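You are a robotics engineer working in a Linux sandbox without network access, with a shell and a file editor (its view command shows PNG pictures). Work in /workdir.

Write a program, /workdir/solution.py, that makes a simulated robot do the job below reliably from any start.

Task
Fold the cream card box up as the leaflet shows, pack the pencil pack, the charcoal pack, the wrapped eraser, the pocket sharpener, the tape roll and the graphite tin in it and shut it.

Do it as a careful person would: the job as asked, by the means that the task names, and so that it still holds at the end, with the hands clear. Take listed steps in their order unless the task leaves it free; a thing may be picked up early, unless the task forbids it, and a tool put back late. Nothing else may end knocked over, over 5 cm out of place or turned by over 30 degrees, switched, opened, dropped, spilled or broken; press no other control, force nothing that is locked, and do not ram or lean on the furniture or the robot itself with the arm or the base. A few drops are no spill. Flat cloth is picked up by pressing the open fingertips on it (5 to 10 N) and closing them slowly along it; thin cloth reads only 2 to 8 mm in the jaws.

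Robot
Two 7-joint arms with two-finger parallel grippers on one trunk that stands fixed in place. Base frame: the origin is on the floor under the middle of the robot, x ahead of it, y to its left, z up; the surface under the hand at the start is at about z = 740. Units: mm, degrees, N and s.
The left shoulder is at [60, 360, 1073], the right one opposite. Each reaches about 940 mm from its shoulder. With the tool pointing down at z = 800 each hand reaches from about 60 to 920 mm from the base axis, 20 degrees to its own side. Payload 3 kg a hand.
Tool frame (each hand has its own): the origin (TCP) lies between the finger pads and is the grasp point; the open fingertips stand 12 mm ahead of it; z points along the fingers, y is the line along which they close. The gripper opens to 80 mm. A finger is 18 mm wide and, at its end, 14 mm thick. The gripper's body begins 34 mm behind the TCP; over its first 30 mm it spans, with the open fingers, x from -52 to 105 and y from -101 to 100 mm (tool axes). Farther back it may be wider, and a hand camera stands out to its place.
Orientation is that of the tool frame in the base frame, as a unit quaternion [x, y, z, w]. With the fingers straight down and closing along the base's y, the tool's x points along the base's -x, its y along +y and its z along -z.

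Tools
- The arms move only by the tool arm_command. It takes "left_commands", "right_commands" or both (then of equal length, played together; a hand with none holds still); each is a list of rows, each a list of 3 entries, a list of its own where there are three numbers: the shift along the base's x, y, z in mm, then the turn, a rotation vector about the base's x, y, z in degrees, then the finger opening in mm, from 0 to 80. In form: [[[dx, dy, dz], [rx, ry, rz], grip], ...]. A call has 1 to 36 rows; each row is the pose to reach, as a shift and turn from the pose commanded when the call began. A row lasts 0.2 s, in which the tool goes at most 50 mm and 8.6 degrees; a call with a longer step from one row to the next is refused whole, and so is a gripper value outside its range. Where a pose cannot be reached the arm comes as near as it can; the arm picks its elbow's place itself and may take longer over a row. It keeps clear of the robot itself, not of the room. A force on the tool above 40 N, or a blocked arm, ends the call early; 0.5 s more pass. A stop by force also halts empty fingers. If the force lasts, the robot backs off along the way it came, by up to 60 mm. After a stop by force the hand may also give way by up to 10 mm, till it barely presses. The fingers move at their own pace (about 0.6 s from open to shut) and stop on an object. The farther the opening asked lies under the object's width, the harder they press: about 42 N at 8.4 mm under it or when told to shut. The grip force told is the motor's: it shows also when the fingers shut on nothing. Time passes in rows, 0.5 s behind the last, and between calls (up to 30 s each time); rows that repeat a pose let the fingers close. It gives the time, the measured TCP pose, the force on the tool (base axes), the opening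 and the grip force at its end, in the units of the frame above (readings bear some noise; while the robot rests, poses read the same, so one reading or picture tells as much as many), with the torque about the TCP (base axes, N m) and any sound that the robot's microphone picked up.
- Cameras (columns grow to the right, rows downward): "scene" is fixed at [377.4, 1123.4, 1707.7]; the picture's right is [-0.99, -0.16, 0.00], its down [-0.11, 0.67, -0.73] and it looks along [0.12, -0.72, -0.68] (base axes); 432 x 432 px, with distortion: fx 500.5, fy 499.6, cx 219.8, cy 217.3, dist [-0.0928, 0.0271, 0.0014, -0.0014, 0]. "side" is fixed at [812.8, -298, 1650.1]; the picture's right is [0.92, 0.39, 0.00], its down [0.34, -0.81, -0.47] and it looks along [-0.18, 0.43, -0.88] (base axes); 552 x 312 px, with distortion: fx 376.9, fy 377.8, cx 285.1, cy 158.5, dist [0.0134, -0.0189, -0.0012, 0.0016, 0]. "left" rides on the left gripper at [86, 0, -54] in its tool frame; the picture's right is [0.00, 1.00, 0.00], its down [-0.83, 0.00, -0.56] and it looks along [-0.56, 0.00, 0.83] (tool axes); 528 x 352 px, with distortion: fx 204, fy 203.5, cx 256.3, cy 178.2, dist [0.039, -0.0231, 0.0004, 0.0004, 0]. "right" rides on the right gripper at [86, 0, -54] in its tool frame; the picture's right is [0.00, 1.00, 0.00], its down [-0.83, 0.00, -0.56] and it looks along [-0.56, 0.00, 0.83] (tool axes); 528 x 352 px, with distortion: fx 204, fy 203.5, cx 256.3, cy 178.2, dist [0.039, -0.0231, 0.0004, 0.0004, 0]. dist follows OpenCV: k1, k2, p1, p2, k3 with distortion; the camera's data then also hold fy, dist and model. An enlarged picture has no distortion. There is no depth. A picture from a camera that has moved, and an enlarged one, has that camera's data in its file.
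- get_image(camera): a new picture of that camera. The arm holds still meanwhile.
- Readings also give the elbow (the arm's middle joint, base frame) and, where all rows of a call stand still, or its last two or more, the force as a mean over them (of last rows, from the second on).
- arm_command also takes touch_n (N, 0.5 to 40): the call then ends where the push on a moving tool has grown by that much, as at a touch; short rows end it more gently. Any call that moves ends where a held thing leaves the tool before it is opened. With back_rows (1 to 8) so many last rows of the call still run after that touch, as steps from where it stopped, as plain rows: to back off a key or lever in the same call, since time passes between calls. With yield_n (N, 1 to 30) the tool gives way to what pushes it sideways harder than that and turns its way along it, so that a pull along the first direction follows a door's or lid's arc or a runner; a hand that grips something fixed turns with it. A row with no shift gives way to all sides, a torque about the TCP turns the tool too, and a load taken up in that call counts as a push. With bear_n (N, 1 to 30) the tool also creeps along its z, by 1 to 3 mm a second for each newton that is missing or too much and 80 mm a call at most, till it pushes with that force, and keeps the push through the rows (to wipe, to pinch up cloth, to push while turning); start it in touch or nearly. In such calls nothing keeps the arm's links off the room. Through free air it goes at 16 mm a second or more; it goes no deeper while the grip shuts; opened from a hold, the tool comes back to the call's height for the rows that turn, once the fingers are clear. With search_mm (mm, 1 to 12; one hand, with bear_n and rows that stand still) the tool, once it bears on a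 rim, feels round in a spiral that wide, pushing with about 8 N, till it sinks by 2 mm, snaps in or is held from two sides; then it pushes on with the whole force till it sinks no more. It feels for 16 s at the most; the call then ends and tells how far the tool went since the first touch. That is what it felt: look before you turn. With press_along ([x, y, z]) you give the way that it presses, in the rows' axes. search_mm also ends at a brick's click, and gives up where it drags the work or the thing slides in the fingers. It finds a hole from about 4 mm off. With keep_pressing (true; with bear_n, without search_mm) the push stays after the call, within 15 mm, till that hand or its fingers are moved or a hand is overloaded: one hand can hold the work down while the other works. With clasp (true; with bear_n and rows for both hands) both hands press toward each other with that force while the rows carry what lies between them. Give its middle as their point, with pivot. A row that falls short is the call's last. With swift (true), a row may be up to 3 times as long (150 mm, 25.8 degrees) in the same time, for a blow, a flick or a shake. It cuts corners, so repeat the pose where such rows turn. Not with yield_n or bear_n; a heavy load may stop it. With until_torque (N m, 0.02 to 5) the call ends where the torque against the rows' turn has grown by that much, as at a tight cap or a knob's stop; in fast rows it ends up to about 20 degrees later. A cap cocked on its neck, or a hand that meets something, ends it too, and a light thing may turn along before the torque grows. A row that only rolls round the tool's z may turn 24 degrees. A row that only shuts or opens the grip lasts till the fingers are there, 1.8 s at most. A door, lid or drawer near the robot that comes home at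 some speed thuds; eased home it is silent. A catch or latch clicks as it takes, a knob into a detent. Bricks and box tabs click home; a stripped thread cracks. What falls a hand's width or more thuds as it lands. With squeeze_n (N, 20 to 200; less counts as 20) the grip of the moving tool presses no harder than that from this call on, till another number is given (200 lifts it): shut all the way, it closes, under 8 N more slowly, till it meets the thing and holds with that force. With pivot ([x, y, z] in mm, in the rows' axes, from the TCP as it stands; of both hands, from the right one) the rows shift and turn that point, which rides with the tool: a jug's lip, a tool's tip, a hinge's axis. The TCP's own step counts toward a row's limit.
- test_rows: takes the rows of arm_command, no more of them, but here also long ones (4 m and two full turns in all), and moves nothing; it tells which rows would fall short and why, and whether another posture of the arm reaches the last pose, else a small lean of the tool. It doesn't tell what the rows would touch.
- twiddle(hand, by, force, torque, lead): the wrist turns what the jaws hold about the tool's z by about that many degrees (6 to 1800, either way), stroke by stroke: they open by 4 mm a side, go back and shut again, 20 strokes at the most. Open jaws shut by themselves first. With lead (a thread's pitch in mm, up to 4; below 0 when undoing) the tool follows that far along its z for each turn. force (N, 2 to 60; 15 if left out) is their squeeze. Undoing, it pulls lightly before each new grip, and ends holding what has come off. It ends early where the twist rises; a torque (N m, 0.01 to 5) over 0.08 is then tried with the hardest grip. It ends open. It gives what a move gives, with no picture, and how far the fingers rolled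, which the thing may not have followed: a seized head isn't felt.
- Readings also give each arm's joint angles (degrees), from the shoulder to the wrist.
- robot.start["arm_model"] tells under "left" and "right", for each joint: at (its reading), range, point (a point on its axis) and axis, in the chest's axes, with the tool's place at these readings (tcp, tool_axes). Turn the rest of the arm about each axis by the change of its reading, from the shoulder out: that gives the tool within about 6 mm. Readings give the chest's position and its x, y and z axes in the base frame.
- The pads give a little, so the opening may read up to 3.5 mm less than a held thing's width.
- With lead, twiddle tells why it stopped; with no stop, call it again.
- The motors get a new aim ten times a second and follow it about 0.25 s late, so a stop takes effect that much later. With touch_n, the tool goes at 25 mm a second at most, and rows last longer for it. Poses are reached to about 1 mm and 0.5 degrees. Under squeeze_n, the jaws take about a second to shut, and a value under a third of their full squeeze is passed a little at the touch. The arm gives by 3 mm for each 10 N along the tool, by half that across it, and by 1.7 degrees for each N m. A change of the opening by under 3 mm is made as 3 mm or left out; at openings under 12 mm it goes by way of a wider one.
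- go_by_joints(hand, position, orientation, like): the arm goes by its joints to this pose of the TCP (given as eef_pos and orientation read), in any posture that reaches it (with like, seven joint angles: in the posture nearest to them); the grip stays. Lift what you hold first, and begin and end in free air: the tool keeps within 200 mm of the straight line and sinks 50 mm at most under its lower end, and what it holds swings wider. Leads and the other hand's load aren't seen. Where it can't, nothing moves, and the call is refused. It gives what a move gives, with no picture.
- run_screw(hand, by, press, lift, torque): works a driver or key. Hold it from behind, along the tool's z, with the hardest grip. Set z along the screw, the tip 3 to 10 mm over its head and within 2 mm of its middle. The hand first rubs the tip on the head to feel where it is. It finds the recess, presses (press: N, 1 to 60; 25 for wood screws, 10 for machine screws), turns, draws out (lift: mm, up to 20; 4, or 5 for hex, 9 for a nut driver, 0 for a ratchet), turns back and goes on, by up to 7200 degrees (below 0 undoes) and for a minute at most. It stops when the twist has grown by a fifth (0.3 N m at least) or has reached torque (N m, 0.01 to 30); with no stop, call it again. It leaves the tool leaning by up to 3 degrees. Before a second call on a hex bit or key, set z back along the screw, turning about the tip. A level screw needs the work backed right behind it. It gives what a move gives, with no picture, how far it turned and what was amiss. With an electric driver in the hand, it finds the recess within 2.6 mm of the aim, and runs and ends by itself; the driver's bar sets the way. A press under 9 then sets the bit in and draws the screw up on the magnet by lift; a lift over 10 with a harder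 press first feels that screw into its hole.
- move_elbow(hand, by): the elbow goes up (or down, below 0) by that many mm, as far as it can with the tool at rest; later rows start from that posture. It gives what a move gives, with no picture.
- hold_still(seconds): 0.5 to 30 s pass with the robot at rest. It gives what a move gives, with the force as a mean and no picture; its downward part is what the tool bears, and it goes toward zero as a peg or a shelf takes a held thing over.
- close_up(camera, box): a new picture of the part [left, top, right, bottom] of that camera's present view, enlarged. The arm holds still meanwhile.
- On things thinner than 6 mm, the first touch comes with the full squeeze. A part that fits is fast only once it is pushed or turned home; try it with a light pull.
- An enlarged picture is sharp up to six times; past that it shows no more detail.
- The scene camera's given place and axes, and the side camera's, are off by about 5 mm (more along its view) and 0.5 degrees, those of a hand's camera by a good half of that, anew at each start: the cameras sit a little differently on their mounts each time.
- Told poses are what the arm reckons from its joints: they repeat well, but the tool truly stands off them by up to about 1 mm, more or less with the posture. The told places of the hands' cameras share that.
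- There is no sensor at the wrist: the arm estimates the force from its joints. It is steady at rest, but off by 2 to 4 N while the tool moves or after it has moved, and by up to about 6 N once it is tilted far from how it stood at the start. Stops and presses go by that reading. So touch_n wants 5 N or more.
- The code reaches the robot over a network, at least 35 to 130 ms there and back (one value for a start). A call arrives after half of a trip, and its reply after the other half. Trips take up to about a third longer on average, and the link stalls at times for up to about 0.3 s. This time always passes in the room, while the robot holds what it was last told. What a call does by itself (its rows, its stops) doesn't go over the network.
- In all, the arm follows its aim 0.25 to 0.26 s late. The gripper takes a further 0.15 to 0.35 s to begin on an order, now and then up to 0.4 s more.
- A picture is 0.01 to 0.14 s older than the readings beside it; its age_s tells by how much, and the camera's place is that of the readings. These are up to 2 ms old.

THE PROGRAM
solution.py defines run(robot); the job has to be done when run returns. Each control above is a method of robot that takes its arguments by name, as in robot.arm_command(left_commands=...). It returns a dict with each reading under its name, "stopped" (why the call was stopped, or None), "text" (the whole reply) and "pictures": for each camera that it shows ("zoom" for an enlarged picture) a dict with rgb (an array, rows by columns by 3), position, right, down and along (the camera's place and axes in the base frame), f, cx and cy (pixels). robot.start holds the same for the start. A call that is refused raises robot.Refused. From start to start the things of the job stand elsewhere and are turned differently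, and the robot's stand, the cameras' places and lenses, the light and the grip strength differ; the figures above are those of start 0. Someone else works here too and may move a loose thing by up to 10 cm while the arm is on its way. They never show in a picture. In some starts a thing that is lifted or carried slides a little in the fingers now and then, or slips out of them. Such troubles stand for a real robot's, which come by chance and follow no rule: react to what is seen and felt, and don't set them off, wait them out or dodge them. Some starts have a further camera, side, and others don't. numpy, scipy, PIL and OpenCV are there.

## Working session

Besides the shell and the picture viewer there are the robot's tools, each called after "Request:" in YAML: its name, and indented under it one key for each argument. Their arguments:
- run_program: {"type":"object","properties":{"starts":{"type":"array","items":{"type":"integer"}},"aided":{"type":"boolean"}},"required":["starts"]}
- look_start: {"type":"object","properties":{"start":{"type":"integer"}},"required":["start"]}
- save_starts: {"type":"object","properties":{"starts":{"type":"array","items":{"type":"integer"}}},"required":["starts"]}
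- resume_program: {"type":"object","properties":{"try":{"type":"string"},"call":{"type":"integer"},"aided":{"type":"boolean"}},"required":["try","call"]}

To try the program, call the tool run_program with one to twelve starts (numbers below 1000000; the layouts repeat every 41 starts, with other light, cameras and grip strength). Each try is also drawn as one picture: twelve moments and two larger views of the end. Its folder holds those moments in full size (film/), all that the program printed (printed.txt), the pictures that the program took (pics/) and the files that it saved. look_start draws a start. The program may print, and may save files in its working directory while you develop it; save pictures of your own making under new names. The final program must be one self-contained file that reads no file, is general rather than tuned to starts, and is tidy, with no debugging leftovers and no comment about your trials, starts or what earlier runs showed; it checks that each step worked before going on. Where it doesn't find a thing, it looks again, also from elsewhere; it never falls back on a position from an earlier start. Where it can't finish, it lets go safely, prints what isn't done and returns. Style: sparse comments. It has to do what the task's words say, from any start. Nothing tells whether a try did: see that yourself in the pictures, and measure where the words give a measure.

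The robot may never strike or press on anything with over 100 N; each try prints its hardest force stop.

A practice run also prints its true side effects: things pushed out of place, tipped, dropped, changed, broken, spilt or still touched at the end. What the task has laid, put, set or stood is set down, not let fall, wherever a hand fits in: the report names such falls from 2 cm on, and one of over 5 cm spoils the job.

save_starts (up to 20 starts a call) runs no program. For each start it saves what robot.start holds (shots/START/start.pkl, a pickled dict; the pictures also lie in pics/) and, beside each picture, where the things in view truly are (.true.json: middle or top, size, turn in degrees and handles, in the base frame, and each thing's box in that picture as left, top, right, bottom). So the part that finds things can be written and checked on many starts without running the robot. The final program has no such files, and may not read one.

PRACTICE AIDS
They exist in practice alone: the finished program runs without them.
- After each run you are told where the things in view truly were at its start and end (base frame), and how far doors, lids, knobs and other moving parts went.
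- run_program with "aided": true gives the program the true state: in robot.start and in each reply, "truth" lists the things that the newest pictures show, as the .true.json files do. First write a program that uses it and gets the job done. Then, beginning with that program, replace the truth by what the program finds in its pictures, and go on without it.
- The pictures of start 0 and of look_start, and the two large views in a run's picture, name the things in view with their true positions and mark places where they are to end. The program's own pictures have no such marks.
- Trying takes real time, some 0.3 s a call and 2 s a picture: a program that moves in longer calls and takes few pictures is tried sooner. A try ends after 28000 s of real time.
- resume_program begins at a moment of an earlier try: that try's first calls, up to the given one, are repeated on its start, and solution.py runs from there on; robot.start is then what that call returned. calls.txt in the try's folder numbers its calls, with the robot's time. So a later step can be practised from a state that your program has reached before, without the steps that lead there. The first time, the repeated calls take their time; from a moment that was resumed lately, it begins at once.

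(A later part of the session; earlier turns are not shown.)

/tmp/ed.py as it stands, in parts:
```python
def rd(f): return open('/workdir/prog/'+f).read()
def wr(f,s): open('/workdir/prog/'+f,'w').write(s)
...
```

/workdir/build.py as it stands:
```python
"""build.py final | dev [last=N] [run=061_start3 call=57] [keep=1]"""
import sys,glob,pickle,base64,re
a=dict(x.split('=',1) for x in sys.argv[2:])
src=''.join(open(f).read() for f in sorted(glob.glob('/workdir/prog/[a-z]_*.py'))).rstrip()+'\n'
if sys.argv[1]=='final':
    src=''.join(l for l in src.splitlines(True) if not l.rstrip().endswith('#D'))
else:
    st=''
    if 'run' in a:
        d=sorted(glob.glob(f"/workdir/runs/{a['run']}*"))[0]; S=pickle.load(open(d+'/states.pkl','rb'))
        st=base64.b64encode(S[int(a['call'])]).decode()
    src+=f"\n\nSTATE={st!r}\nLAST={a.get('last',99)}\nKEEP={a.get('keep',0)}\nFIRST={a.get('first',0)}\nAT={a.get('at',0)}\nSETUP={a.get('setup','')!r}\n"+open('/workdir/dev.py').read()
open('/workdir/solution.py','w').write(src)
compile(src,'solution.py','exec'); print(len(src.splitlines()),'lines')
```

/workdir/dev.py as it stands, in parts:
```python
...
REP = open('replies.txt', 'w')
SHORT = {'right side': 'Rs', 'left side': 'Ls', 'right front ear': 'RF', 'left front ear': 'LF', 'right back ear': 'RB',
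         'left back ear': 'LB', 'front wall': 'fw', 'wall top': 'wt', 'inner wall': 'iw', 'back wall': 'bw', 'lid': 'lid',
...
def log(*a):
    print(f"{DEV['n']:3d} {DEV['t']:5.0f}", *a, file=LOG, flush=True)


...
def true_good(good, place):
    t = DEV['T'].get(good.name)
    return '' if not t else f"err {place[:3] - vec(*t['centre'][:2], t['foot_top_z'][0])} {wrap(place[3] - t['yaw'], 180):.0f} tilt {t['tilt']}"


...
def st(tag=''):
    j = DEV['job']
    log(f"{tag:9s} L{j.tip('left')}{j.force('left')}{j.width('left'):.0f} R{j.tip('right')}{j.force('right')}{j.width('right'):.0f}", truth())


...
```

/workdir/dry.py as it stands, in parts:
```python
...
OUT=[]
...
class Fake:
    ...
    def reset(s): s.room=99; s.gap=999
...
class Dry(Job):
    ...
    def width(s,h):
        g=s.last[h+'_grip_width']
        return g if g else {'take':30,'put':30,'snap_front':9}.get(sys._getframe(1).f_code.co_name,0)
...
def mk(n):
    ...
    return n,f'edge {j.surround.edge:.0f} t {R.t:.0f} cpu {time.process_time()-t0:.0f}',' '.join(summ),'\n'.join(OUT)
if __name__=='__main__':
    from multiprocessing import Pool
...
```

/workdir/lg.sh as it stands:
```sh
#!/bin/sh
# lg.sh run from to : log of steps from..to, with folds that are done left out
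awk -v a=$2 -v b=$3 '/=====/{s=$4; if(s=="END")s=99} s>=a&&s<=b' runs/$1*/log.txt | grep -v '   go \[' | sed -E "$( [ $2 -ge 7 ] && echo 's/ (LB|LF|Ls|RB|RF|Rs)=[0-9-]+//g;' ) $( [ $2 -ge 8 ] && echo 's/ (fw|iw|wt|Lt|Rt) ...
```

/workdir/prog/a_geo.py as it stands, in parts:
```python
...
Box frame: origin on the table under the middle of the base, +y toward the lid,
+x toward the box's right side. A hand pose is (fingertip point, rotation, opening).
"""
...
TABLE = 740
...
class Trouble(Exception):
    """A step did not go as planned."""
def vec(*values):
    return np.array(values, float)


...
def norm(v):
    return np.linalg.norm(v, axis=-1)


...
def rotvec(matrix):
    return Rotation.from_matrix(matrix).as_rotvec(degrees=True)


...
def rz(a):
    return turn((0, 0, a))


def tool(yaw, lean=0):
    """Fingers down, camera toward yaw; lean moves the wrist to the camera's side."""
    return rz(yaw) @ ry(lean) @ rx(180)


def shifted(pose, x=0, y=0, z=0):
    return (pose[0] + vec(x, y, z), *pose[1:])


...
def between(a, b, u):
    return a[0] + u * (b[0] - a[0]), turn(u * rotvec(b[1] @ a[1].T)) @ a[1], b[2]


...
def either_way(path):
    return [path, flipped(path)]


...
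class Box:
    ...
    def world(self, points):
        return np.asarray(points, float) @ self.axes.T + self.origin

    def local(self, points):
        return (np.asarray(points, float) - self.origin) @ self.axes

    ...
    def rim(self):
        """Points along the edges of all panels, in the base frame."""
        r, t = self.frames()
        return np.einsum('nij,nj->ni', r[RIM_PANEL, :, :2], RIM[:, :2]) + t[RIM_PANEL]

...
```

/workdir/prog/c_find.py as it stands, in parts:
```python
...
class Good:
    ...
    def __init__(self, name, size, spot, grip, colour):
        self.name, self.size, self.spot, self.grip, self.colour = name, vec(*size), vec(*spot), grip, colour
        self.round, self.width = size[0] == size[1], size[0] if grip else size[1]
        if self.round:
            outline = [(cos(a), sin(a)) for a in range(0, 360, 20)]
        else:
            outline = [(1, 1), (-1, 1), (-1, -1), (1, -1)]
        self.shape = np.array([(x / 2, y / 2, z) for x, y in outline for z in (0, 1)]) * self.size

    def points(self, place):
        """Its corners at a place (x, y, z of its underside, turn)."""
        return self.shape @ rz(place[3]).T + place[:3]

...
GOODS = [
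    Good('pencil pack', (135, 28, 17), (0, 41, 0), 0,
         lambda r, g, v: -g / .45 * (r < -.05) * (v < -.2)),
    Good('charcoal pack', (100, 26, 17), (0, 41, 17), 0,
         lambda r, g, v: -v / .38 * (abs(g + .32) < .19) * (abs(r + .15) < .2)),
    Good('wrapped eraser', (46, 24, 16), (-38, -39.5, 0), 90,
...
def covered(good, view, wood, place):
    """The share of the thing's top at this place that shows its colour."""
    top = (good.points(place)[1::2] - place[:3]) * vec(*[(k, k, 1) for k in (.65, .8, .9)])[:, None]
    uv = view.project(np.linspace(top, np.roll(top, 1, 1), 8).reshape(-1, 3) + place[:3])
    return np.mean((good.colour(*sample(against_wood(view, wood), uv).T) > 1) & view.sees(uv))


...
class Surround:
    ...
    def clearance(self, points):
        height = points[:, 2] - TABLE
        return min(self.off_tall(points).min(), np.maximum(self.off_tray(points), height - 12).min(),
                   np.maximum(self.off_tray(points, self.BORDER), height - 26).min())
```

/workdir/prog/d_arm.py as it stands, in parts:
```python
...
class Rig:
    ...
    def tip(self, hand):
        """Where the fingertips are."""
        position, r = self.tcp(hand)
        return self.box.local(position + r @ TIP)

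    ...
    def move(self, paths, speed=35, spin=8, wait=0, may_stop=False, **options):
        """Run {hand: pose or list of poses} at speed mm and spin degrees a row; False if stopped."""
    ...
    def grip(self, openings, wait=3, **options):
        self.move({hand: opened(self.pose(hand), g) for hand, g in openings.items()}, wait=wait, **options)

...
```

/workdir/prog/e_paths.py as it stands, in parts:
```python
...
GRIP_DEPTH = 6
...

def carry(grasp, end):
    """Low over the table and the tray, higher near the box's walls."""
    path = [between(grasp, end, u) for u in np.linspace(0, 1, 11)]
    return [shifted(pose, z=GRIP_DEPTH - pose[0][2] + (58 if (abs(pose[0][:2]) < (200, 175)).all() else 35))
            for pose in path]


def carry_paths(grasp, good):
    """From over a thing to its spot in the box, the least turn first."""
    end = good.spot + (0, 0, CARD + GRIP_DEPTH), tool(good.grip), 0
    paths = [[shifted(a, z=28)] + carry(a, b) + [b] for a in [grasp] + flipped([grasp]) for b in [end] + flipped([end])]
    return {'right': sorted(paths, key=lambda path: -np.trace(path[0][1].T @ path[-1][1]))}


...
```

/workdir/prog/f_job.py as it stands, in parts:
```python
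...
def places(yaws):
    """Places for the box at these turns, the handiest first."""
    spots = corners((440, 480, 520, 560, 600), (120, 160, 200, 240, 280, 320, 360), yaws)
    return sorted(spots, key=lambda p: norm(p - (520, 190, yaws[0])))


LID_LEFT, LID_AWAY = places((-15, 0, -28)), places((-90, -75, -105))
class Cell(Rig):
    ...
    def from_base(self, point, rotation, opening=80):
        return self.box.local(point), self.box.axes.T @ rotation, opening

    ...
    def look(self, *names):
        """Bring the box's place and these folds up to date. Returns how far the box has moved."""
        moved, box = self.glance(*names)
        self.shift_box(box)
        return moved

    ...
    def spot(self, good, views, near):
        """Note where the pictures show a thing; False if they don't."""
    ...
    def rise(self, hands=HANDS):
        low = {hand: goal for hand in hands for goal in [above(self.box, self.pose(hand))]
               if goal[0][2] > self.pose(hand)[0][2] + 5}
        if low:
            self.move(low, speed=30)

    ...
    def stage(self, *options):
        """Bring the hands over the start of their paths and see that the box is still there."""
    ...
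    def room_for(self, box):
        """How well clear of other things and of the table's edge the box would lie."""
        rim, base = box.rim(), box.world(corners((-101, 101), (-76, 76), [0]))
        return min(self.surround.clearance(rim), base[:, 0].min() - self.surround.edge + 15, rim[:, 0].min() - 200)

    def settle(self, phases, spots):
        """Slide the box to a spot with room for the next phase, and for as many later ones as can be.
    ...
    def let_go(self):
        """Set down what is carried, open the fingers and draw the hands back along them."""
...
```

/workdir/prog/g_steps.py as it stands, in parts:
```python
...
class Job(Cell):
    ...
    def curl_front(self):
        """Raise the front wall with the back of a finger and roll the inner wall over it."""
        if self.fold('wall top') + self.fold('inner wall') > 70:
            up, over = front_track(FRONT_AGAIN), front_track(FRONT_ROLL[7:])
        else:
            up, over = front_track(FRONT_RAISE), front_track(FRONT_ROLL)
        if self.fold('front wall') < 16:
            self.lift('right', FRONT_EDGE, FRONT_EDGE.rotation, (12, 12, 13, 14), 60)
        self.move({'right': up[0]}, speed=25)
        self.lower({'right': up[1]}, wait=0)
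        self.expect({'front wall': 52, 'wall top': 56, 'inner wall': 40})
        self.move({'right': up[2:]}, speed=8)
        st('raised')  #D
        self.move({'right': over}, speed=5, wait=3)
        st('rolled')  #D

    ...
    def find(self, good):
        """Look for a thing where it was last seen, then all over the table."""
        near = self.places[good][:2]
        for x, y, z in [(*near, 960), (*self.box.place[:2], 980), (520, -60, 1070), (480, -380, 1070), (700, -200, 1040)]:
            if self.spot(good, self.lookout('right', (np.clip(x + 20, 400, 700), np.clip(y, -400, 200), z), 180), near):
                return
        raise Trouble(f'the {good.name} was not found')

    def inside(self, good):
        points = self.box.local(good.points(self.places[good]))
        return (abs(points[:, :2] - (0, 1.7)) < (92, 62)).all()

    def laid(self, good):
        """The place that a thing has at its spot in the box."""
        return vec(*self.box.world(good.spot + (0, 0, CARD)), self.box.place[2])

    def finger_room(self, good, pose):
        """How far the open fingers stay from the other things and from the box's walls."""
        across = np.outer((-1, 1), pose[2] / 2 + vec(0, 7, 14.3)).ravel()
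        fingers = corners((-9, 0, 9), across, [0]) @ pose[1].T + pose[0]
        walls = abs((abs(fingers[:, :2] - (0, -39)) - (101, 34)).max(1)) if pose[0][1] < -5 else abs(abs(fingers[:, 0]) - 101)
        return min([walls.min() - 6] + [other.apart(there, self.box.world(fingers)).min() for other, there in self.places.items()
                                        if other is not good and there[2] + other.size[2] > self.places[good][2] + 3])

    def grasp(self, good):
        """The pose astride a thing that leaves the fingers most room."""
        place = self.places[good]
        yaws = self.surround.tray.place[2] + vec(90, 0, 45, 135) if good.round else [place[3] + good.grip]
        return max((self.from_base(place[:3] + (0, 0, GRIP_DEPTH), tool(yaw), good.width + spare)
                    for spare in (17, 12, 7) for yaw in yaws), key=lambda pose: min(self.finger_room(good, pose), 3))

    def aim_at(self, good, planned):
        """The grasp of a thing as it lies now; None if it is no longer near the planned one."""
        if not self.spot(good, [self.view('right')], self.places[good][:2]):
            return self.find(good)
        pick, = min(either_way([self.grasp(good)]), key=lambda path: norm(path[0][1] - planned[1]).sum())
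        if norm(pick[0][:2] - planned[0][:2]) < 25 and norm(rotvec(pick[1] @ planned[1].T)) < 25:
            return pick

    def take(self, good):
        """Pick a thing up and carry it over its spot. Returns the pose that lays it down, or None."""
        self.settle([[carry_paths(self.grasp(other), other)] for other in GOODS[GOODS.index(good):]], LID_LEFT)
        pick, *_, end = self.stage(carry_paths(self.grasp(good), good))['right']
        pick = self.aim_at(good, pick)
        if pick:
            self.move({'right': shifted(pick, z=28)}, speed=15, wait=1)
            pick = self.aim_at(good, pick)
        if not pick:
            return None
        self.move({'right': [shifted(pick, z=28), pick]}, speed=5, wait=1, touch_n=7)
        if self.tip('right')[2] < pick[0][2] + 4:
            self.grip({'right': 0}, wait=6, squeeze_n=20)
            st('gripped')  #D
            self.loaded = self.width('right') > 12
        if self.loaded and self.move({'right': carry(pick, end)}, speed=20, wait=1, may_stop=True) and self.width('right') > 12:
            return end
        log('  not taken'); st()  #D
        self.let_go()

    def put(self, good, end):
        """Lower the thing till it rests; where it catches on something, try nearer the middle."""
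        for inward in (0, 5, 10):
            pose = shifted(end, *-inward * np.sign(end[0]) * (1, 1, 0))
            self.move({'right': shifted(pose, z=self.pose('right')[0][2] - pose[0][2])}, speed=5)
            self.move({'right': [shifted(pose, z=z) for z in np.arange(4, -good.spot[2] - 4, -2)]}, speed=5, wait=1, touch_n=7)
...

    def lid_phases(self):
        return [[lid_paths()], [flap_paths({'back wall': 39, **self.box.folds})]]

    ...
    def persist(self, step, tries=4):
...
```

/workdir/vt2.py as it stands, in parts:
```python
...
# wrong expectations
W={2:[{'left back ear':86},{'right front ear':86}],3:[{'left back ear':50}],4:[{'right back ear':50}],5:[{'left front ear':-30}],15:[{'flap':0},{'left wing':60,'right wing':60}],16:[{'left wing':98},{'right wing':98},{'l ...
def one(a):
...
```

```bash
cd /workdir; ./lg.sh 067_start80 9 13 170 | head -64; sed -n 345,366p runs/067_start80/log.txt | cut -c1-120; python3 - <<'E'
import json,glob
for d in sorted(glob.glob('runs/06[67]_start*')):
    out=[]
    last={}
    for l in open(d+'/replies.txt'):
        r=json.loads(l)
        if not r.get('right_eef_pos'): continue
        for t in r.get('truth') or []:
            if t['name'] in('pencil pack','charcoal pack','wrapped eraser','pocket sharpener','tape roll','graphite tin'):
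                p=r['right_eef_pos']; c=t['centre']
                if abs(p[0]-c[0])<25 and abs(p[1]-c[1])<25 and c[2]>775 and 12<r['right_grip_width'] and p[2]-c[2]<35:
                    last.setdefault(t['name'][:5],[]).append((round(p[2]-12-t['foot_top_z'][0]),t['tilt']))
    print(d[-7:],{k:max(v) for k,v in last.items()})
E
```

```text
647 1048 ===== 9 pack the charcoal pack (real 1833 cpu 114)
647 1048 stage 13 [-17 4 15 147 -2 29 41]
651 1055 look [528.2 220.7 -14.8] [182.7 293] | box[1.9 -0.2]-0.2/0
652 1055 spot charcoal pack [509.6 -372.9 745 138.7] 0.95 err [1.6 0.1 0] -0 tilt 0
654 1058 spot charcoal pack [509.9 -373.1 745 139.2] 0.94 err [1.9 -0.1 0] 0 tilt 0
656 1064 gripped L[-186.4 281.8 299.9][-1.3 0.6 0.7]80 R[134.3 -578.4 11.2][-0.4 -0.8 0.2]25 box[1.9 -0.2]-0.2/0
660 1078 >> arm_command stopped in row 11 (right hand): the force on the tool changed by as much as was asked; the commanded pose now lies on the row's line, as far along
660 1078 down L[-186.4 281.8 299.8][-1.5 -0.1 0.7]80 R[0.4 41.5 26.3][1 -0.9 0.9]25 box[1.9 -0.2]-0.2/0
664 1081 look [528.7 220.6 -14.9] [299.4 449] | box[1.5 -0.3]-0.1/0
665 1081 covered 0.94 err [1.2 -0.8 -0.4] 0 tilt 0
665 1081 ===== 10 pack the wrapped eraser (real 1884 cpu 115)
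665 1081 stage 13 [-14 13 15 134 -6 33 -43]
669 1088 look [528.4 221 -14.8] [242.8 363] | box[1.9 -0.6]-0.2/0
670 1088 spot wrapped eraser [576.5 -349.8 745 141.1] 0.91 err [-0.5 2.2 0] 2 tilt 0
672 1091 spot wrapped eraser [576.4 -349.5 745 139.7] 0.90 err [-0.6 2.5 0] 1 tilt 0
674 1097 gripped L[-186.5 281.4 299.9][0.2 -0.2 -1.6]80 R[192.5 -539.5 10.7][0.4 -0.1 -0.1]42 box[1.9 -0.6]-0.2/0
677 1108 down L[-186.5 281.4 299.9][-0.6 0.7 -1.4]80 R[-38.1 -38.9 8.7][-1.4 -2.9 6.3]42 box[1.9 -0.6]-0.2/0
681 1112 look [528.3 220.9 -14.8] [330.8 482] | box[1.9 -0.4]-0.2/0
682 1112 covered 0.81 err [0.4 0.4 -0.4] 0 tilt 0
682 1112 ===== 11 pack the pocket sharpener (real 1930 cpu 117)
682 1112 stage 13 [-6 4 15 147 -2 29 -39]
686 1117 look [528.4 220.9 -14.8] [245.1 359] | box[1.7 -0.4]-0.2/0
687 1117 spot pocket sharpener [503 -287.7 745 139.7] 0.96 err [-1 1.3 0] 1 tilt 0
689 1120 spot pocket sharpener [503.7 -287.2 745 139.2] 0.92 err [-0.3 1.8 0] 0 tilt 0
691 1126 gripped L[-186.5 281.6 299.9][-0.9 0.2 -1.5]80 R[105.8 -496.7 11.4][-0.4 -0.1 1.7]40 box[1.7 -0.4]-0.2/0
694 1138 down L[-186.5 281.6 299.9][-0.6 1.8 0.1]80 R[38.4 -36.4 9.6][-1.5 -2.3 5.1]40 box[1.7 -0.4]-0.2/0
698 1141 look [529 220.6 -14.8] [301.2 490] | box[1.1 -0.4]-0.2/0
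699 1141 covered 0.9 err [0.2 -0.3 -0.4] 0 tilt 0
699 1141 ===== 12 pack the tape roll (real 1976 cpu 118)
699 1141 stage 13 [-9 19 15 125 -8 37 -37]
703 1146 look [528.6 220.8 -14.7] [260.2 373] | box[1.5 -0.5]-0.3/0
704 1146 spot tape roll [617.8 -301.9 745 32.9] 0.97 err [-1.2 1.1 0] 74 tilt 0
706 1150 spot tape roll [617.2 -302.6 745 33.9] 0.98 err [-1.8 0.4 0] 75 tilt 0
708 1155 gripped L[-186.5 281.8 299.9][-0.3 0.3 0.4]80 R[219 -483.2 10.7][0 -1.2 0.3]46 box[1.5 -0.5]-0.3/0
711 1166 >> arm_command stopped in row 11 (right hand): the force on the tool changed by as much as was asked; the commanded pose now lies on the row's line, as far along
711 1166 down L[-186.6 281.8 299.9][-1.9 -1 -1.6]80 R[-38.2 0.9 24.9][0.4 -1.1 0.8]46 box[1.3 0.5]-0.3/0
714 1170 >> arm_command stopped in row 5 (right hand): the force on the tool changed by as much as was asked; the commanded pose now lies on the row's line, as far along 
714 1170 down L[-186.5 281.8 299.9][-1.1 0.1 -1.5]80 R[-33 -0.1 22.5][-0.4 -0.5 0.7]46 box[2 1.7]-0.3/0
717 1174 >> arm_command stopped in row 6 (right hand): the force on the tool changed by as much as was asked; the commanded pose now lies on the row's line, as far along 
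717 1174 down L[-186.5 281.8 299.8][-1.1 1 -1.1]80 R[-28.2 1 16.2][0.7 -1.4 0.4]46 box[2.7 3]-0.3/0
721 1177 look [530.4 223.9 -14.9] [317.8 481] | box[1.8 -0.4]-0.1/0
722 1177 covered 0.6 err [-8.3 4.6 -0.4] 0 tilt 27
722 1177 spot tape roll [501.4 233.3 742.6 12.2] 0.82 err [-0.6 4.3 -0.4] 27 tilt 27
722 1177 ===== 13 pack the graphite tin (real 2035 cpu 119)
722 1177 stage 13 [-1 11 15 138 -5 32 -31]
726 1182 look [531.1 224.3 -14.7] [242.2 393] | box[1.2 -1.1]-0.3/0
727 1182 spot graphite tin [546.5 -237.9 745 46.7] 0.91 err [0.5 3.1 0] 88 tilt 0
729 1185 spot graphite tin [545.8 -238.5 745 31.9] 0.90 err [-0.2 2.5 0] 73 tilt 0
731 1191 gripped L[-187.5 277.9 299.9][-3.3 0.2 0.4]80 R[131.2 -444.2 10.8][-1.1 0.1 -0.4]38 box[1.2 -1.1]-0.3/0
734 1202 >> arm_command stopped in row 12 (right hand): the force on the tool changed by as much as was asked; the commanded pose now lies on the row's line, as far along
734 1202 down L[-187.5 278 299.8][-0.8 0.1 0.9]80 R[38.4 1.9 16.6][0.2 -0.1 0.7]38 box[0.7 0.9]-0.3/0
738 1205 look [531 225.7 -14.8] [325.4 494] | box[1.2 -0.4]-0.2/0
739 1205 covered 0.98 err [0.2 1.9 0.6] -1 tilt 33
618  1011    >> arm_command stopped in row 3 (right hand): the force on the tool changed by as much as was asked; the co
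618  1011   not taken
618  1011           L[-186.2  299.3  300.2][-0.9 -1.1 -1.7]80 R[  12.3 -100.9   48.1][-0.  -1.8  5.5]40 box[2.1 0.9]-0.1
620  1014   stage 32 [ 32.  30.  15. 107. -11.  45.  68.]
620  1014   go ['right'] 25
624  1017   look [523.6 205.4 -14.8] LB=85 LF=87 Ls=91 RB=87 RF=87 Rs=90 fw=82 iw=100 wt=79 [255.7 433. ] | box[ 1.7 -1.
625  1017   spot pencil pack [505.8 100.2 740.  164.6] 0.96 err [2.8 1.2 0. ] -0 tilt 0
627  1020   spot pencil pack [504.5 100.3 740.  164.6] 0.97 err [1.5 1.3 0. ] -0 tilt 0
628  1022    >> arm_command stopped in row 3 (right hand): the force on the tool changed by as much as was asked; the co
628  1022   not taken
628  1022           L[-185.9  297.9  299.9][-0.8 -1.6 -1.3]80 R[  12.1 -101.4   48.4][-0.3 -1.3  5.4]45 box[1.6 3.1]-0.2
630  1025   stage 31 [ 32.  30.  15. 107. -11.  44.  68.]
630  1025   go ['right'] 25
634  1028   look [524.7 208.3 -15. ] LB=85 LF=87 Ls=91 RB=87 RF=87 Rs=90 fw=81 iw=100 wt=79 [246.9 439. ] | box[ 1.5 -0.
635  1028   spot pencil pack [505.  100.3 740.  164.6] 0.96 err [2.  1.3 0. ] -0 tilt 0
637  1031   spot pencil pack [504.5 100.5 740.  164.7] 0.97 err [1.5 1.5 0. ] -0 tilt 0
639  1036 gripped   L[-187.   294.2  299.9][0.  1.5 0.1]80 R[   7.9 -109.5    6.4][-0.3 -0.5  1.1]27 box[ 1.1 12.4]-0.0/
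642  1044 down      L[-187.   294.2  299.9][-2.1  0.5 -0.6]80 R[-0.2 41.5  9.5][-0.2 -1.8  4.7]27 box[ 2.  12.7]-0.0/0 L
646  1048   look [528.3 221.  -15. ] LB=85 LF=87 Ls=91 RB=86 RF=87 Rs=90 fw=87 iw=100 wt=79 [268.6 456. ] | box[ 1.9 -0.
647  1048   covered 0.49 err [ 3.9 12.6 -0.4] 0 tilt 0
647  1048   spot pencil pack [536.3 249.2 742.6 164.3] 0.97 err [ 1.3  1.2 -0.4] -1 tilt 0
647  1048 ===== 9 pack the charcoal pack (real 1833 cpu 114)
start42 {'penci': (7, 0), 'charc': (10, 0), 'wrapp': (6, 0), 'pocke': (6, 0), 'tape ': (6, 0), 'graph': (6, 0)}
start44 {'penci': (6, 0), 'charc': (6, 0), 'wrapp': (6, 0), 'pocke': (6, 0), 'tape ': (7, 0), 'graph': (7, 0)}
start45 {'penci': (6, 0), 'charc': (6, 1), 'wrapp': (6, 0), 'pocke': (6, 0), 'tape ': (8, 0), 'graph': (6, 0)}
start47 {'penci': (6, 0), 'charc': (5, 0), 'wrapp': (6, 1), 'pocke': (8, 0), 'tape ': (6, 0), 'graph': (6, 0)}
start48 {'penci': (7, 1), 'charc': (6, 0), 'wrapp': (7, 0), 'pocke': (6, 0), 'tape ': (6, 0), 'graph': (6, 0)}
start50 {'penci': (6, 0), 'charc': (8, 1), 'wrapp': (5, 0), 'pocke': (6, 0), 'tape ': (6, 0), 'graph': (6, 0)}
start52 {'penci': (6, 0), 'charc': (7, 0), 'wrapp': (6, 0), 'pocke': (7, 0), 'tape ': (7, 0), 'graph': (6, 0)}
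start54 {'penci': (7, 0), 'charc': (6, 0), 'wrapp': (6, 0), 'pocke': (6, 0), 'tape ': (5, 0), 'graph': (6, 0)}
start55 {'penci': (5, 0), 'charc': (6, 0), 'wrapp': (6, 0), 'pocke': (6, 0), 'tape ': (6, 1), 'graph': (6, 0)}
start56 {'penci': (11, 0), 'charc': (7, 0), 'wrapp': (6, 0), 'pocke': (6, 0), 'tape ': (7, 1), 'graph': (6, 0)}
start58 {'penci': (7, 0), 'charc': (6, 0), 'wrapp': (6, 0), 'pocke': (6, 0), 'tape ': (6, 0), 'graph': (6, 0)}
start61 {'penci': (6, 0), 'charc': (6, 0), 'wrapp': (6, 0), 'pocke': (6, 0), 'tape ': (7, 0), 'graph': (6, 0)}
start62 {'penci': (5, 0), 'charc': (6, 0), 'wrapp': (6, 0), 'pocke': (6, 0), 'tape ': (6, 0), 'graph': (5, 0)}
start63 {'penci': (8, 0), 'charc': (7, 0), 'wrapp': (7, 0), 'pocke': (6, 0), 'tape ': (6, 0), 'graph': (7, 0)}
start64 {'penci': (7, 0), 'charc': (6, 0), 'wrapp': (6, 0), 'pocke': (7, 0), 'tape ': (7, 0), 'graph': (6, 0)}
start68 {'penci': (6, 0), 'charc': (6, 0), 'wrapp': (6, 0), 'pocke': (6, 0), 'tape ': (5, 0), 'graph': (6, 0)}
start71 {'penci': (6, 0), 'charc': (7, 0), 'wrapp': (6, 0), 'pocke': (7, 0), 'tape ': (6, 0), 'graph': (6, 0)}
start74 {'penci': (6, 0), 'charc': (6, 0), 'wrapp': (6, 0), 'pocke': (6, 0), 'tape ': (7, 1), 'graph': (6, 0)}
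start77 {}
start78 {'penci': (6, 0), 'charc': (7, 0), 'wrapp': (6, 0), 'pocke': (5, 0), 'tape ': (8, 0), 'graph': (7, 0)}
start79 {'penci': (6, 0), 'charc': (6, 0), 'wrapp': (6, 0), 'pocke': (6, 0), 'tape ': (6, 0), 'graph': (7, 0)}
start80 {'penci': (16, 2), 'charc': (7, 0), 'wrapp': (6, 0), 'pocke': (7, 0), 'tape ': (8, 9), 'graph': (6, 0)}
```

```bash
cd /workdir; cp -r prog /tmp/prog_067; cat /tmp/ed.py; python3 - <<'E'
exec(open('/tmp/ed.py').read())
import os
def R(f,a,b):
    p='/workdir/prog/'+f; s=open(p).read(); assert s.count(a)==1,(f,a,s.count(a)); open(p,'w').write(s.replace(a,b))
R('c_find.py',"""        self.round, self.width = size[0] == size[1], size[0] if grip else size[1]
""","""        self.round, self.width = size[0] == size[1], size[0] if grip else size[1]
        self.slack = 25 if grip else 8
""")
R('e_paths.py','''def carry(grasp, end):
    """Low over the table and the tray, higher near the box's walls."""
    path = [between(grasp, end, u) for u in np.linspace(0, 1, 11)]
    return [shifted(pose, z=GRIP_DEPTH - pose[0][2] + (58 if (abs(pose[0][:2]) < (200, 175)).all() else 35))
            for pose in path]
''','''def carry(grasp, end, overhang=0):
    """Low over the table and the tray; near the box so high that a thing that has slid down clears the walls."""
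    path = [between(grasp, end, u) for u in np.linspace(0, 1, 11)]
    return [shifted(pose, z=GRIP_DEPTH - pose[0][2] + (67 if (abs(pose[0][:2]) - overhang < (200, 175)).all() else 35))
            for pose in path]
''')
R('f_job.py','''        return min(self.surround.clearance(rim), base[:, 0].min() - self.surround.edge + 15, rim[:, 0].min() - 200)
''','''        strays = [(abs(box.local(good.points(place))[:, :2]) - (101, 76)).max(1).min() - 18
                  for good, place in self.places.items() if place[2] == TABLE]
        return min(self.surround.clearance(rim), base[:, 0].min() - self.surround.edge + 15, rim[:, 0].min() - 200, *strays)
''')
p='/workdir/prog/g_steps.py'; s=open(p).read()
a=s.index("    def grasp(self, good):"); b=s.index("    def lid_phases(self):")
s=s[:a]+'''    def grasp(self, good):
        """The pose astride a thing that leaves the fingers most room; a long pack may be taken off its middle."""
        place = self.places[good]
        yaws = self.surround.tray.place[2] + vec(90, 0, 45, 135) if good.round else [place[3] + good.grip]
        offsets = [0] if good.grip else sorted(np.linspace(-1, 1, 15) * (good.size[0] / 2 - 6), key=abs)
        return max((self.from_base(place[:3] + rz(place[3]) @ (offset, 0, GRIP_DEPTH), tool(yaw), good.width + spare)
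                    for offset in offsets for spare in (17, 12, 7) for yaw in yaws),
                   key=lambda pose: min(self.finger_room(good, pose), 3))

    def aim_at(self, good, planned):
        """The grasp of a thing as it lies now; None if it is no longer near the planned one."""
        if not self.spot(good, [self.view('right')], self.places[good][:2]):
            return self.find(good)
        pick, = min(either_way([self.grasp(good)]), key=lambda path: norm(path[0][1] - planned[1]).sum())
        if norm(pick[0][:2] - planned[0][:2]) < 25 and norm(rotvec(pick[1] @ planned[1].T)) < 25:
            return pick

    def take(self, good):
        """Pick a thing up and carry it over its spot. Returns the pose that lays it down and its place then, or None."""
        self.settle([[carry_paths(self.grasp(other), other)] for other in GOODS[GOODS.index(good):]], LID_LEFT)
        pick, *_, end = self.stage(carry_paths(self.grasp(good), good))['right']
        pick = self.aim_at(good, pick)
        if pick:
            self.move({'right': shifted(pick, z=28)}, speed=15, wait=1)
            pick = self.aim_at(good, pick)
        if not pick:
            return None
        # The fingers have to come down between the back ears, wherever they hold a pack.
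        lever = end[1] @ pick[1].T @ (self.box.local(self.places[good][:3]) - pick[0]) * (1, 1, 0)
        shift = np.clip(lever, -32, 32)
        end = shifted(end, *-shift)
        self.move({'right': [shifted(pick, z=28), pick]}, speed=5, wait=1, touch_n=7)
        if self.tip('right')[2] < pick[0][2] + 4:
            self.grip({'right': 0}, wait=6, squeeze_n=20)
            st('gripped')  #D
            self.loaded = 12 < self.width('right') < good.width + 6
        if (self.loaded and self.move({'right': carry(pick, end, norm(lever))}, speed=20, wait=1, may_stop=True)
                and self.width('right') > 12):
            return end, self.laid(good) + (*self.box.axes @ (lever - shift), 0)
        log('  not taken'); st()  #D
        self.let_go()
        view = self.view('right')
        for other in GOODS:
            if other is not good and not self.inside(other):
                self.spot(other, [view], self.places[other][:2])

    def put(self, good, end, place):
        """Lower the thing till it rests; where it catches on something, look again and try nearer the middle."""
        box, height = self.box, self.pose('right')[0][2]
        for inward in (0, 5, 10):
            pose = shifted(end, *-inward * np.sign(good.spot) * (1, 1, 0))
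            self.move({'right': shifted(pose, z=height - pose[0][2])}, speed=10)
            self.move({'right': [shifted(pose, z=z) for z in np.arange(4, -good.spot[2] - 4, -2)]}, speed=5, wait=1, touch_n=7)
            st('down')  #D
            if self.tip('right')[2] < end[0][2] + 12.5 or inward == 10 or self.width('right') < 12:
                break
            self.move({'right': shifted(pose, z=height - pose[0][2])}, speed=10, wait=1)
            self.look()
        self.places[good], self.loaded = vec(*self.box.world(box.local(place[:3])), self.box.place[2]), False
        self.grip({'right': min(80, self.width('right') + 8)}, squeeze_n=200)
        self.rise()
        self.look()
        view, place = self.view('right'), self.places[good]
        log('  covered', covered(good, view, self.woods['right'], place).round(2), true_good(good, place))  #D
        if covered(good, view, self.woods['right'], place) < .6 and not self.spot(good, [view], place[:2]):
            self.find(good)
        if norm(self.places[good][:2] - self.laid(good)[:2]) < good.slack:
            self.places[good] = self.laid(good)

    def pack(self, good):
        for attempt in range(7):
            astray = norm(self.places[good][:2] - self.laid(good)[:2]) > good.slack
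            hemmed_in = self.finger_room(good, self.grasp(good)) < 0
            if self.inside(good) and (not astray or attempt > 3 or hemmed_in):
                return
            for other in GOODS[GOODS.index(good) + 1:] if hemmed_in and good.grip else ():
                self.pack(other)
            taken = self.take(good)
            if taken:
                self.put(good, *taken)
        raise Trouble(f'the {good.name} is not in the box')

'''+s[b:]
open(p,'w').write(s)
E
grep -h gripped runs/06[67]_start*/log.txt | sed -E 's/.*\]([0-9]+) box.*/\1/' | sort -n | uniq -c | tr '\n' ' '
```

```text
def rd(f): return open('/workdir/prog/'+f).read()
def wr(f,s): open('/workdir/prog/'+f,'w').write(s)
def rep(f,a,b,n=1):
    s=rd(f); assert s.count(a)==n,(f,a,s.count(a)); wr(f,s.replace(a,b))
def sub(f,a,z,b):
    """replace from a up to (not including) z; z None = to the end"""
    s=rd(f); assert s.count(a)==1,(f,a,s.count(a)); i=s.index(a); j=len(s) if z is None else s.index(z,i+len(a)); wr(f,s[:i]+b+s[j:])
     22 25      22 27       6 36      17 38       5 39      21 40       3 42      16 43       2 44       9 45      13 46 
```

```bash
cd /workdir; sed -i 's/np.clip(lever, -32, 32)/np.clip(lever, -42, 42)/' prog/g_steps.py; cat > t7_.py <<'E'
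import os,sys
os.environ['LAST']='14'
sys.argv=['x']
src=open('dry.py').read().split("if __name__")[0]
exec(src)
case=os.environ['CASE']
n=5 if case=='a' else 7
j=mk(n); R=j.robot
j.box=Box((520,200,-15),{'left side':90,'right side':90,'left front ear':86,'right front ear':86,'left back ear':86,'right back ear':86,'front wall':90,'wall top':80,'inner wall':100})
P,C,E,S,T,G=GOODS
c=j.places[C]
if case=='a':
    j.places[P]=c+vec(*rz(c[3])@(21,39,0),0)
    e=j.places[E]; j.places[T]=e+vec(*rz(e[3])@(-52,0,0),0)
else:
    j.places[P]=vec(*j.box.world((10,-100,0)),-15)
sl=j.slide
def slide(t): log('SLIDE',t); sl(t)
j.slide=slide
pt=j.put
def put(g,e,p): log('PUT',g.name,e[0],j.box.local(p[:3])); pt(g,e,p)
j.put=put
for g in GOODS:
    pose=j.grasp(g); log('grasp',g.name,j.box.local(j.places[g][:3])-pose[0],pose[2],j.finger_room(g,pose))
    R.reset(); j.persist(partial(j.pack,g),tries=1); log(R.room,R.gap)
print('\n'.join(l for l in OUT if 'go [' not in l))
E
(CASE=a OMP_NUM_THREADS=1 timeout 100 python3 t7_.py > /tmp/a.txt 2>&1 & CASE=b OMP_NUM_THREADS=1 timeout 100 python3 t7_.py > /tmp/b.txt 2>&1; wait); cat /tmp/a.txt; echo; cat /tmp/b.txt
```

```text
grasp pencil pack [-0.8 43.9 -6. ] 45 5.928571428571473
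  stage 13 [-12.  13.  15. 134.  -6.  34. -69.]
PUT pencil pack [42.  41.   8.6] [-1.9 41.   2.6]
19.381698401068967 174.58467966576006
grasp charcoal pack [ 0.  0. -6.] 43 13.199999999999967
  stage 13 [ -4.  11.  15. 137.  -5.  33. -61.]
PUT charcoal pack [ 0.  41.  25.6] [ 0.  41.  19.6]
17.99082366912425 143.87556120957692
grasp wrapped eraser [ 0.  0. -6.] 53 -10.799999999999951
  stage 13 [  -7.    0.   15.  152.   -0.   28. -158.]
PUT pocket sharpener [ 38.  -37.5   8.6] [ 38.  -37.5   2.6]
  stage 20 [  8.  10.  15. 138.  -5.  32. -49.]
PUT tape roll [-38.   -0.    8.6] [-38.    0.    2.6]
  stage 8 [  -2.   -9.   15.  162.    5.   26. -158.]
PUT graphite tin [38.   2.   8.6] [38.   2.   2.6]
  stage 13 [   3.    6.   15.  143.   -3.   30. -145.]
PUT wrapped eraser [-38.  -39.5   8.6] [-38.  -39.5   2.6]
3.640411835648012 145.4024224594964
grasp pocket sharpener [ 0.  0. -6.] 57 10.199999999999918
99 999
grasp tape roll [ 0.  0. -6.] 61 11.230588592427736
99 999
grasp graphite tin [ 0.  0. -6.] 57 11.230151706071375
99 999

grasp pencil pack [-61.5   0.   -6. ] 35 -3.4999999999999716
  settle 80.0 [520. 240.   0.]
SLIDE [520. 240.   0.]
  routes [(-8, 4), (-8, 4), (-8, 4)] now -8
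  stage 37 [  34.   33.   15.  102.  -11.   47. -110.]
  stage 16 [  32.   30.   15.  107.  -11.   44. -112.]
PUT pencil pack [ 0.  41.   8.6] [ 0.  41.   2.6]
16.152988534780583 110.69418152396796
grasp charcoal pack [ 0.  0. -6.] 43 13.199999999999942
  stage 13 [ -5.  19.  15. 125.  -8.  37. -78.]
PUT charcoal pack [ 0.  41.  25.6] [ 0.  41.  19.6]
14.901299360637246 110.65161384345197
grasp wrapped eraser [ 0.  0. -6.] 63 30.199999999999946
  stage 13 [ -31.   16.   45.  135.  -20.   35. -155.]
PUT wrapped eraser [-38.  -39.5   8.6] [-38.  -39.5   2.6]
15.247156066777649 152.47460614920874
grasp pocket sharpener [ 0.  0. -6.] 57 41.945540598173764
  stage 13 [-11.  10.  15. 138.  -5.  32.   4.]
PUT pocket sharpener [ 38.  -37.5   8.6] [ 38.  -37.5   2.6]
17.437579399118718 185.11748260730553
grasp tape roll [ 0.  0. -6.] 61 31.20000000000003
  stage 13 [ -29.    4.   45.  148.   -6.   29. -163.]
PUT tape roll [-38.    0.    8.6] [-38.    0.    2.6]
13.701139171056866 121.18432467326662
grasp graphite tin [ 0.  0. -6.] 57 444.9771203821135
  stage 13 [-11.   2.  15. 150.  -1.  28.   1.]
PUT graphite tin [38.   2.   8.6] [38.   2.   2.6]
10.75821671341614 157.81003630437658
```

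```bash
cd /workdir; OMP_NUM_THREADS=1 timeout 120 python3 dry.py 3 12; python3 build.py final; python3 -m py_compile solution.py && grep -c "" solution.py; grep -n "#D\|log(\| st(" solution.py | grep -v "np.log" ; python3 -m pyflakes solution.py 2>/dev/null; awk 'length>130' solution.py | wc -l; cp solution.py /tmp/final_068.py
```

```text
3 edge 367 t 781 cpu 17 >520,240,-15 >520,200,-90 >520,200,-15 
12 edge 297 t 785 cpu 17 >520,200,-15 >520,200,-90 >520,200,-15 
1751 lines
1751
1
```

Request:
run_program:
  starts: [77,80,40,46,53,59,67,69,70,72,73,75]

```text
start 77: the program ran to its end; ended at 1048 s after 541 calls; force stops 0; side effects: none; picture: runs/068_start77/film.png
truly, at the start (base frame, mm): cream card box middle [512.0, 149.0, 741.0], turned -102.0 degrees; pencil pack middle [485.0, -269.0, 753.0], turned 157.0 degrees; cream card box inside top [513.0, 149.0, 743.0], turned -102.0 degrees; charcoal pack middle [519.0, -216.0, 753.0], turned 157.0 degrees; wrapped eraser middle [578.0, -175.0, 753.0], turned 157.0 degrees; pocket sharpener middle [490.0, -137.0, 755.0], turned 157.0 degrees; tape roll middle [603.0, -116.0, 754.0], turned 157.0 degrees; graphite tin middle [515.0, -78.0, 754.0], turned 157.0 degrees; cream card box lid middle [703.0, 110.0, 741.0], turned to 0.0 degrees (shut 90.0, open 0.0); cream card box back wall middle [610.0, 129.0, 741.0], turned to -0.0 degrees (shut 90.0, open 0.0); cream card box left lid wing middle [729.0, 221.0, 741.0], turned to 0.0 degrees (shut 90.0, open 0.0); cream card box left back ear middle [635.0, 251.0, 741.0], turned to 0.0 degrees (shut 90.0, open 0.0); cream card box lid flap middle [791.0, 91.0, 741.0], turned to 0.0 degrees (shut 90.0, open 0.0); cream card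 box right lid wing middle [682.0, -4.0, 741.0], turned to 0.0 degrees (shut 90.0, open 0.0); cream card box right back ear middle [584.0, 7.0, 741.0], turned to 0.0 degrees (shut 90.0, open 0.0); cream card box left side middle [537.0, 272.0, 741.0], turned to 0.0 degrees (shut 90.0, open 0.0)
truly, at the end (base frame, mm): cream card box middle [519.0, 195.0, 741.0], turned -15.0 degrees; pencil pack middle [526.0, 232.0, 751.0], turned 165.0 degrees; cream card box inside top [520.0, 197.0, 743.0], turned -15.0 degrees; charcoal pack middle [526.0, 231.0, 768.0], turned 165.0 degrees; wrapped eraser middle [471.0, 159.0, 751.0], turned 165.0 degrees; pocket sharpener middle [544.0, 143.0, 753.0], turned 162.0 degrees; tape roll middle [482.0, 200.0, 752.0], turned 166.0 degrees; graphite tin middle [553.0, 179.0, 752.0], turned 109.0 degrees; cream card box back wall middle [539.0, 270.0, 765.0], turned to 87.4 degrees (shut 90.0, open 0.0); cream card box left back ear middle [466.0, 285.0, 765.0], turned to 89.4 degrees (shut 90.0, open 0.0); cream card box right back ear middle [611.0, 247.0, 765.0], turned to 89.4 degrees (shut 90.0, open 0.0); cream card box lid middle [521.0, 202.0, 786.0], turned to 94.7 degrees (shut 90.0, open 0.0); cream card box wall top middle [501.0, 124.0, 789.0], turned to 80.2 degrees (shut 90.0, open 0.0); cream card box front wall middle [500.0, 121.0, 765.0], turned to 89.5 degrees (shut 90.0, open 0.0); cream card box inner wall middle [502.0, 128.0, 767.0], turned to 98.8 degrees (shut 90.0, open 0.0); cream card box lid flap middle [503.0, 132.0, 764.0], turned to 85.0 degrees (shut 90.0, open 0.0)
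truly, parts that move: cream card box lid turns from 90 (shut) to 0 (open) degrees: 0 at the start, -1.6 to 94.7 on the way, 94.7 at the end; cream card box back wall turns from 90 (shut) to 0 (open) degrees: -0 at the start, -2.9 to 90.6 on the way, 87.4 at the end; cream card box left lid wing turns from 90 (shut) to 0 (open) degrees: 0 at the start, 0 to 172 on the way, 87.8 at the end; cream card box left back ear turns from 90 (shut) to 0 (open) degrees: 0 at the start, -65.7 to 150.7 on the way, 89.4 at the end; cream card box lid flap turns from 90 (shut) to 0 (open) degrees: 0 at the start, -0.4 to 107.8 on the way, 85 at the end; cream card box right lid wing turns from 90 (shut) to 0 (open) degrees: 0 at the start, 0 to 171.9 on the way, 87.6 at the end; cream card box right back ear turns from 90 (shut) to 0 (open) degrees: 0 at the start, -66.4 to 151.2 on the way, 89.4 at the end; cream card box left side turns from 90 (shut) to 0 (open) degrees: 0 at the start, 0 to 156.9 on the way, 90 at the end
The box is folded, packed and shut.

start 80: the program ran to its end; ended at 967 s after 492 calls; force stops 0; side effects: none; picture: runs/068_start80/film.png
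truly, at the start (base frame, mm): cream card box middle [479.0, 95.0, 741.0], turned -60.0 degrees; pencil pack middle [460.0, -413.0, 753.0], turned 139.0 degrees; cream card box inside top [480.0, 96.0, 743.0], turned -60.0 degrees; charcoal pack middle [508.0, -373.0, 753.0], turned 139.0 degrees; wrapped eraser middle [577.0, -352.0, 753.0], turned 139.0 degrees; pocket sharpener middle [504.0, -289.0, 755.0], turned 139.0 degrees; tape roll middle [619.0, -303.0, 754.0], turned 139.0 degrees; graphite tin middle [546.0, -241.0, 754.0], turned 139.0 degrees; goods tray middle [522.0, -342.0, 746.0], turned 139.0 degrees; cream card box right back ear middle [628.0, 38.0, 741.0], turned to 0.0 degrees (shut 90.0, open 0.0); cream card box right side middle [541.0, -13.0, 741.0], turned to 0.0 degrees (shut 90.0, open 0.0); cream card box back wall middle [565.0, 146.0, 741.0], turned to -0.0 degrees (shut 90.0, open 0.0); cream card box right lid wing middle [708.0, 96.0, 741.0], turned to 0.0 degrees (shut 90.0, open 0.0); cream card box lid middle [647.0, 194.0, 741.0], turned to 0.0 degrees (shut 90.0, open 0.0); cream card box right front ear middle [453.0, -64.0, 741.0], turned to -0.0 degrees (shut 90.0, open 0.0); cream card box front wall middle [392.0, 45.0, 741.0], turned to -0.0 degrees (shut 90.0, open 0.0)
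truly, at the end (base frame, mm): cream card box middle [513.0, 197.0, 741.0], turned -15.0 degrees; pencil pack middle [519.0, 233.0, 751.0], turned 166.0 degrees; cream card box inside top [514.0, 198.0, 743.0], turned -15.0 degrees; charcoal pack middle [520.0, 233.0, 768.0], turned 165.0 degrees; wrapped eraser middle [466.0, 163.0, 751.0], turned 168.0 degrees; pocket sharpener middle [536.0, 146.0, 753.0], turned 164.0 degrees; tape roll middle [474.0, 202.0, 752.0], turned 168.0 degrees; graphite tin middle [545.0, 181.0, 752.0], turned 163.0 degrees; cream card box back wall middle [533.0, 272.0, 765.0], turned to 87.4 degrees (shut 90.0, open 0.0); cream card box left back ear middle [459.0, 287.0, 765.0], turned to 89.4 degrees (shut 90.0, open 0.0); cream card box right back ear middle [605.0, 249.0, 765.0], turned to 89.4 degrees (shut 90.0, open 0.0); cream card box lid middle [515.0, 204.0, 786.0], turned to 94.6 degrees (shut 90.0, open 0.0); cream card box wall top middle [495.0, 126.0, 789.0], turned to 80.1 degrees (shut 90.0, open 0.0); cream card box front wall middle [494.0, 123.0, 765.0], turned to 89.5 degrees (shut 90.0, open 0.0); cream card box inner wall middle [496.0, 129.0, 767.0], turned to 98.9 degrees (shut 90.0, open 0.0); cream card box lid flap middle [497.0, 134.0, 764.0], turned to 85.1 degrees (shut 90.0, open 0.0)
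truly, parts that move: cream card box right back ear turns from 90 (shut) to 0 (open) degrees: 0 at the start, -66.3 to 150.6 on the way, 89.4 at the end; cream card box right side turns from 90 (shut) to 0 (open) degrees: 0 at the start, 0 to 157.2 on the way, 90.1 at the end; cream card box back wall turns from 90 (shut) to 0 (open) degrees: -0 at the start, -0.6 to 90.6 on the way, 87.4 at the end; cream card box right lid wing turns from 90 (shut) to 0 (open) degrees: 0 at the start, 0 to 158 on the way, 91.1 at the end; cream card box lid turns from 90 (shut) to 0 (open) degrees: 0 at the start, -1.4 to 94.6 on the way, 94.6 at the end; cream card box right front ear turns from 90 (shut) to 0 (open) degrees: -0 at the start, -62 to 151.6 on the way, 89.6 at the end; cream card box front wall turns from 90 (shut) to 0 (open) degrees: -0 at the start, -0 to 90.5 on the way, 89.5 at the end; cream card box left lid wing turns from 90 (shut) to 0 (open) degrees: 0 at the start, 0 to 159.1 on the way, 91 at the end
The box is folded, packed and shut.

start 40: the program ran to its end; ended at 311 s after 162 calls; force stops 0; side effects: none; picture: runs/068_start40/film.png
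truly, at the start (base frame, mm): cream card box middle [592.0, 198.0, 741.0], turned -50.0 degrees; pencil pack middle [713.0, -218.0, 753.0], turned 19.0 degrees; cream card box inside top [593.0, 199.0, 743.0], turned -50.0 degrees; charcoal pack middle [724.0, -280.0, 753.0], turned 19.0 degrees; wrapped eraser middle [707.0, -350.0, 753.0], turned 19.0 degrees; pocket sharpener middle [798.0, -319.0, 755.0], turned 19.0 degrees; tape roll middle [727.0, -411.0, 754.0], turned 19.0 degrees; graphite tin middle [818.0, -380.0, 754.0], turned 19.0 degrees; cream card box right front ear middle [594.0, 37.0, 741.0], turned to -0.0 degrees (shut 90.0, open 0.0); cream card box front wall middle [515.0, 134.0, 741.0], turned to -0.0 degrees (shut 90.0, open 0.0); cream card box right side middle [673.0, 102.0, 741.0], turned to 0.0 degrees (shut 90.0, open 0.0); cream card box wall top middle [495.0, 116.0, 741.0], turned to -0.0 degrees (shut 90.0, open 0.0); cream card box inner wall middle [475.0, 99.0, 741.0], turned to -0.0 degrees (shut 90.0, open 0.0); cream card box right back ear middle [749.0, 167.0, 741.0], turned to 0.0 degrees (shut 90.0, open 0.0); cream card box back wall middle [669.0, 263.0, 741.0], turned to -0.0 degrees (shut 90.0, open 0.0); cream card box left front ear middle [433.0, 228.0, 741.0], turned to -0.0 degrees (shut 90.0, open 0.0)
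truly, at the end (base frame, mm): cream card box middle [517.0, 203.0, 742.0], turned -89.0 degrees; pencil pack middle [713.0, -218.0, 753.0], turned 19.0 degrees; cream card box inside top [518.0, 203.0, 743.0], turned -89.0 degrees; charcoal pack middle [724.0, -280.0, 753.0], turned 19.0 degrees; wrapped eraser middle [707.0, -350.0, 753.0], turned 19.0 degrees; pocket sharpener middle [798.0, -319.0, 755.0], turned 19.0 degrees; tape roll middle [727.0, -411.0, 754.0], turned 19.0 degrees; graphite tin middle [818.0, -380.0, 754.0], turned 19.0 degrees; cream card box left back ear middle [610.0, 321.0, 766.0], turned to -35.9 degrees (shut 90.0, open 0.0); cream card box inner wall middle [363.0, 201.0, 740.0], turned to 0.0 degrees (shut 90.0, open 0.0); cream card box wall top middle [389.0, 202.0, 741.0], turned to 0.0 degrees (shut 90.0, open 0.0); cream card box front wall middle [416.0, 202.0, 741.0], turned to -1.1 degrees (shut 90.0, open 0.0); cream card box right front ear middle [421.0, 84.0, 765.0], turned to -33.6 degrees (shut 90.0, open 0.0); cream card box left lid wing middle [713.0, 321.0, 742.0], turned to 0.0 degrees (shut 90.0, open 0.0); cream card box left side middle [515.0, 304.0, 765.0], turned to 92.3 degrees (shut 90.0, open 0.0); cream card box back wall middle [617.0, 205.0, 742.0], turned to 0.0 degrees (shut 90.0, open 0.0)
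truly, parts that move: cream card box right front ear turns from 90 (shut) to 0 (open) degrees: -0 at the start, -62.3 to -0 on the way, -33.6 at the end; cream card box front wall turns from 90 (shut) to 0 (open) degrees: -0 at the start, -7.6 to 0.1 on the way, -1.1 at the end; cream card box right side turns from 90 (shut) to 0 (open) degrees: 0 at the start, 0 to 157.2 on the way, 89.7 at the end; cream card box wall top turns from 90 (shut) to 0 (open) degrees: -0 at the start, -0 to -0 on the way, 0 at the end; cream card box inner wall turns from 90 (shut) to 0 (open) degrees: -0 at the start, -0 to -0 on the way, 0 at the end; cream card box right back ear turns from 90 (shut) to 0 (open) degrees: 0 at the start, -66.4 to 0 on the way, -36.4 at the end; cream card box back wall turns from 90 (shut) to 0 (open) degrees: -0 at the start, -1.8 to 0.1 on the way, 0 at the end; cream card box left front ear turns from 90 (shut) to 0 (open) degrees: -0 at the start, -62.6 to 0.1 on the way, -34.1 at the end
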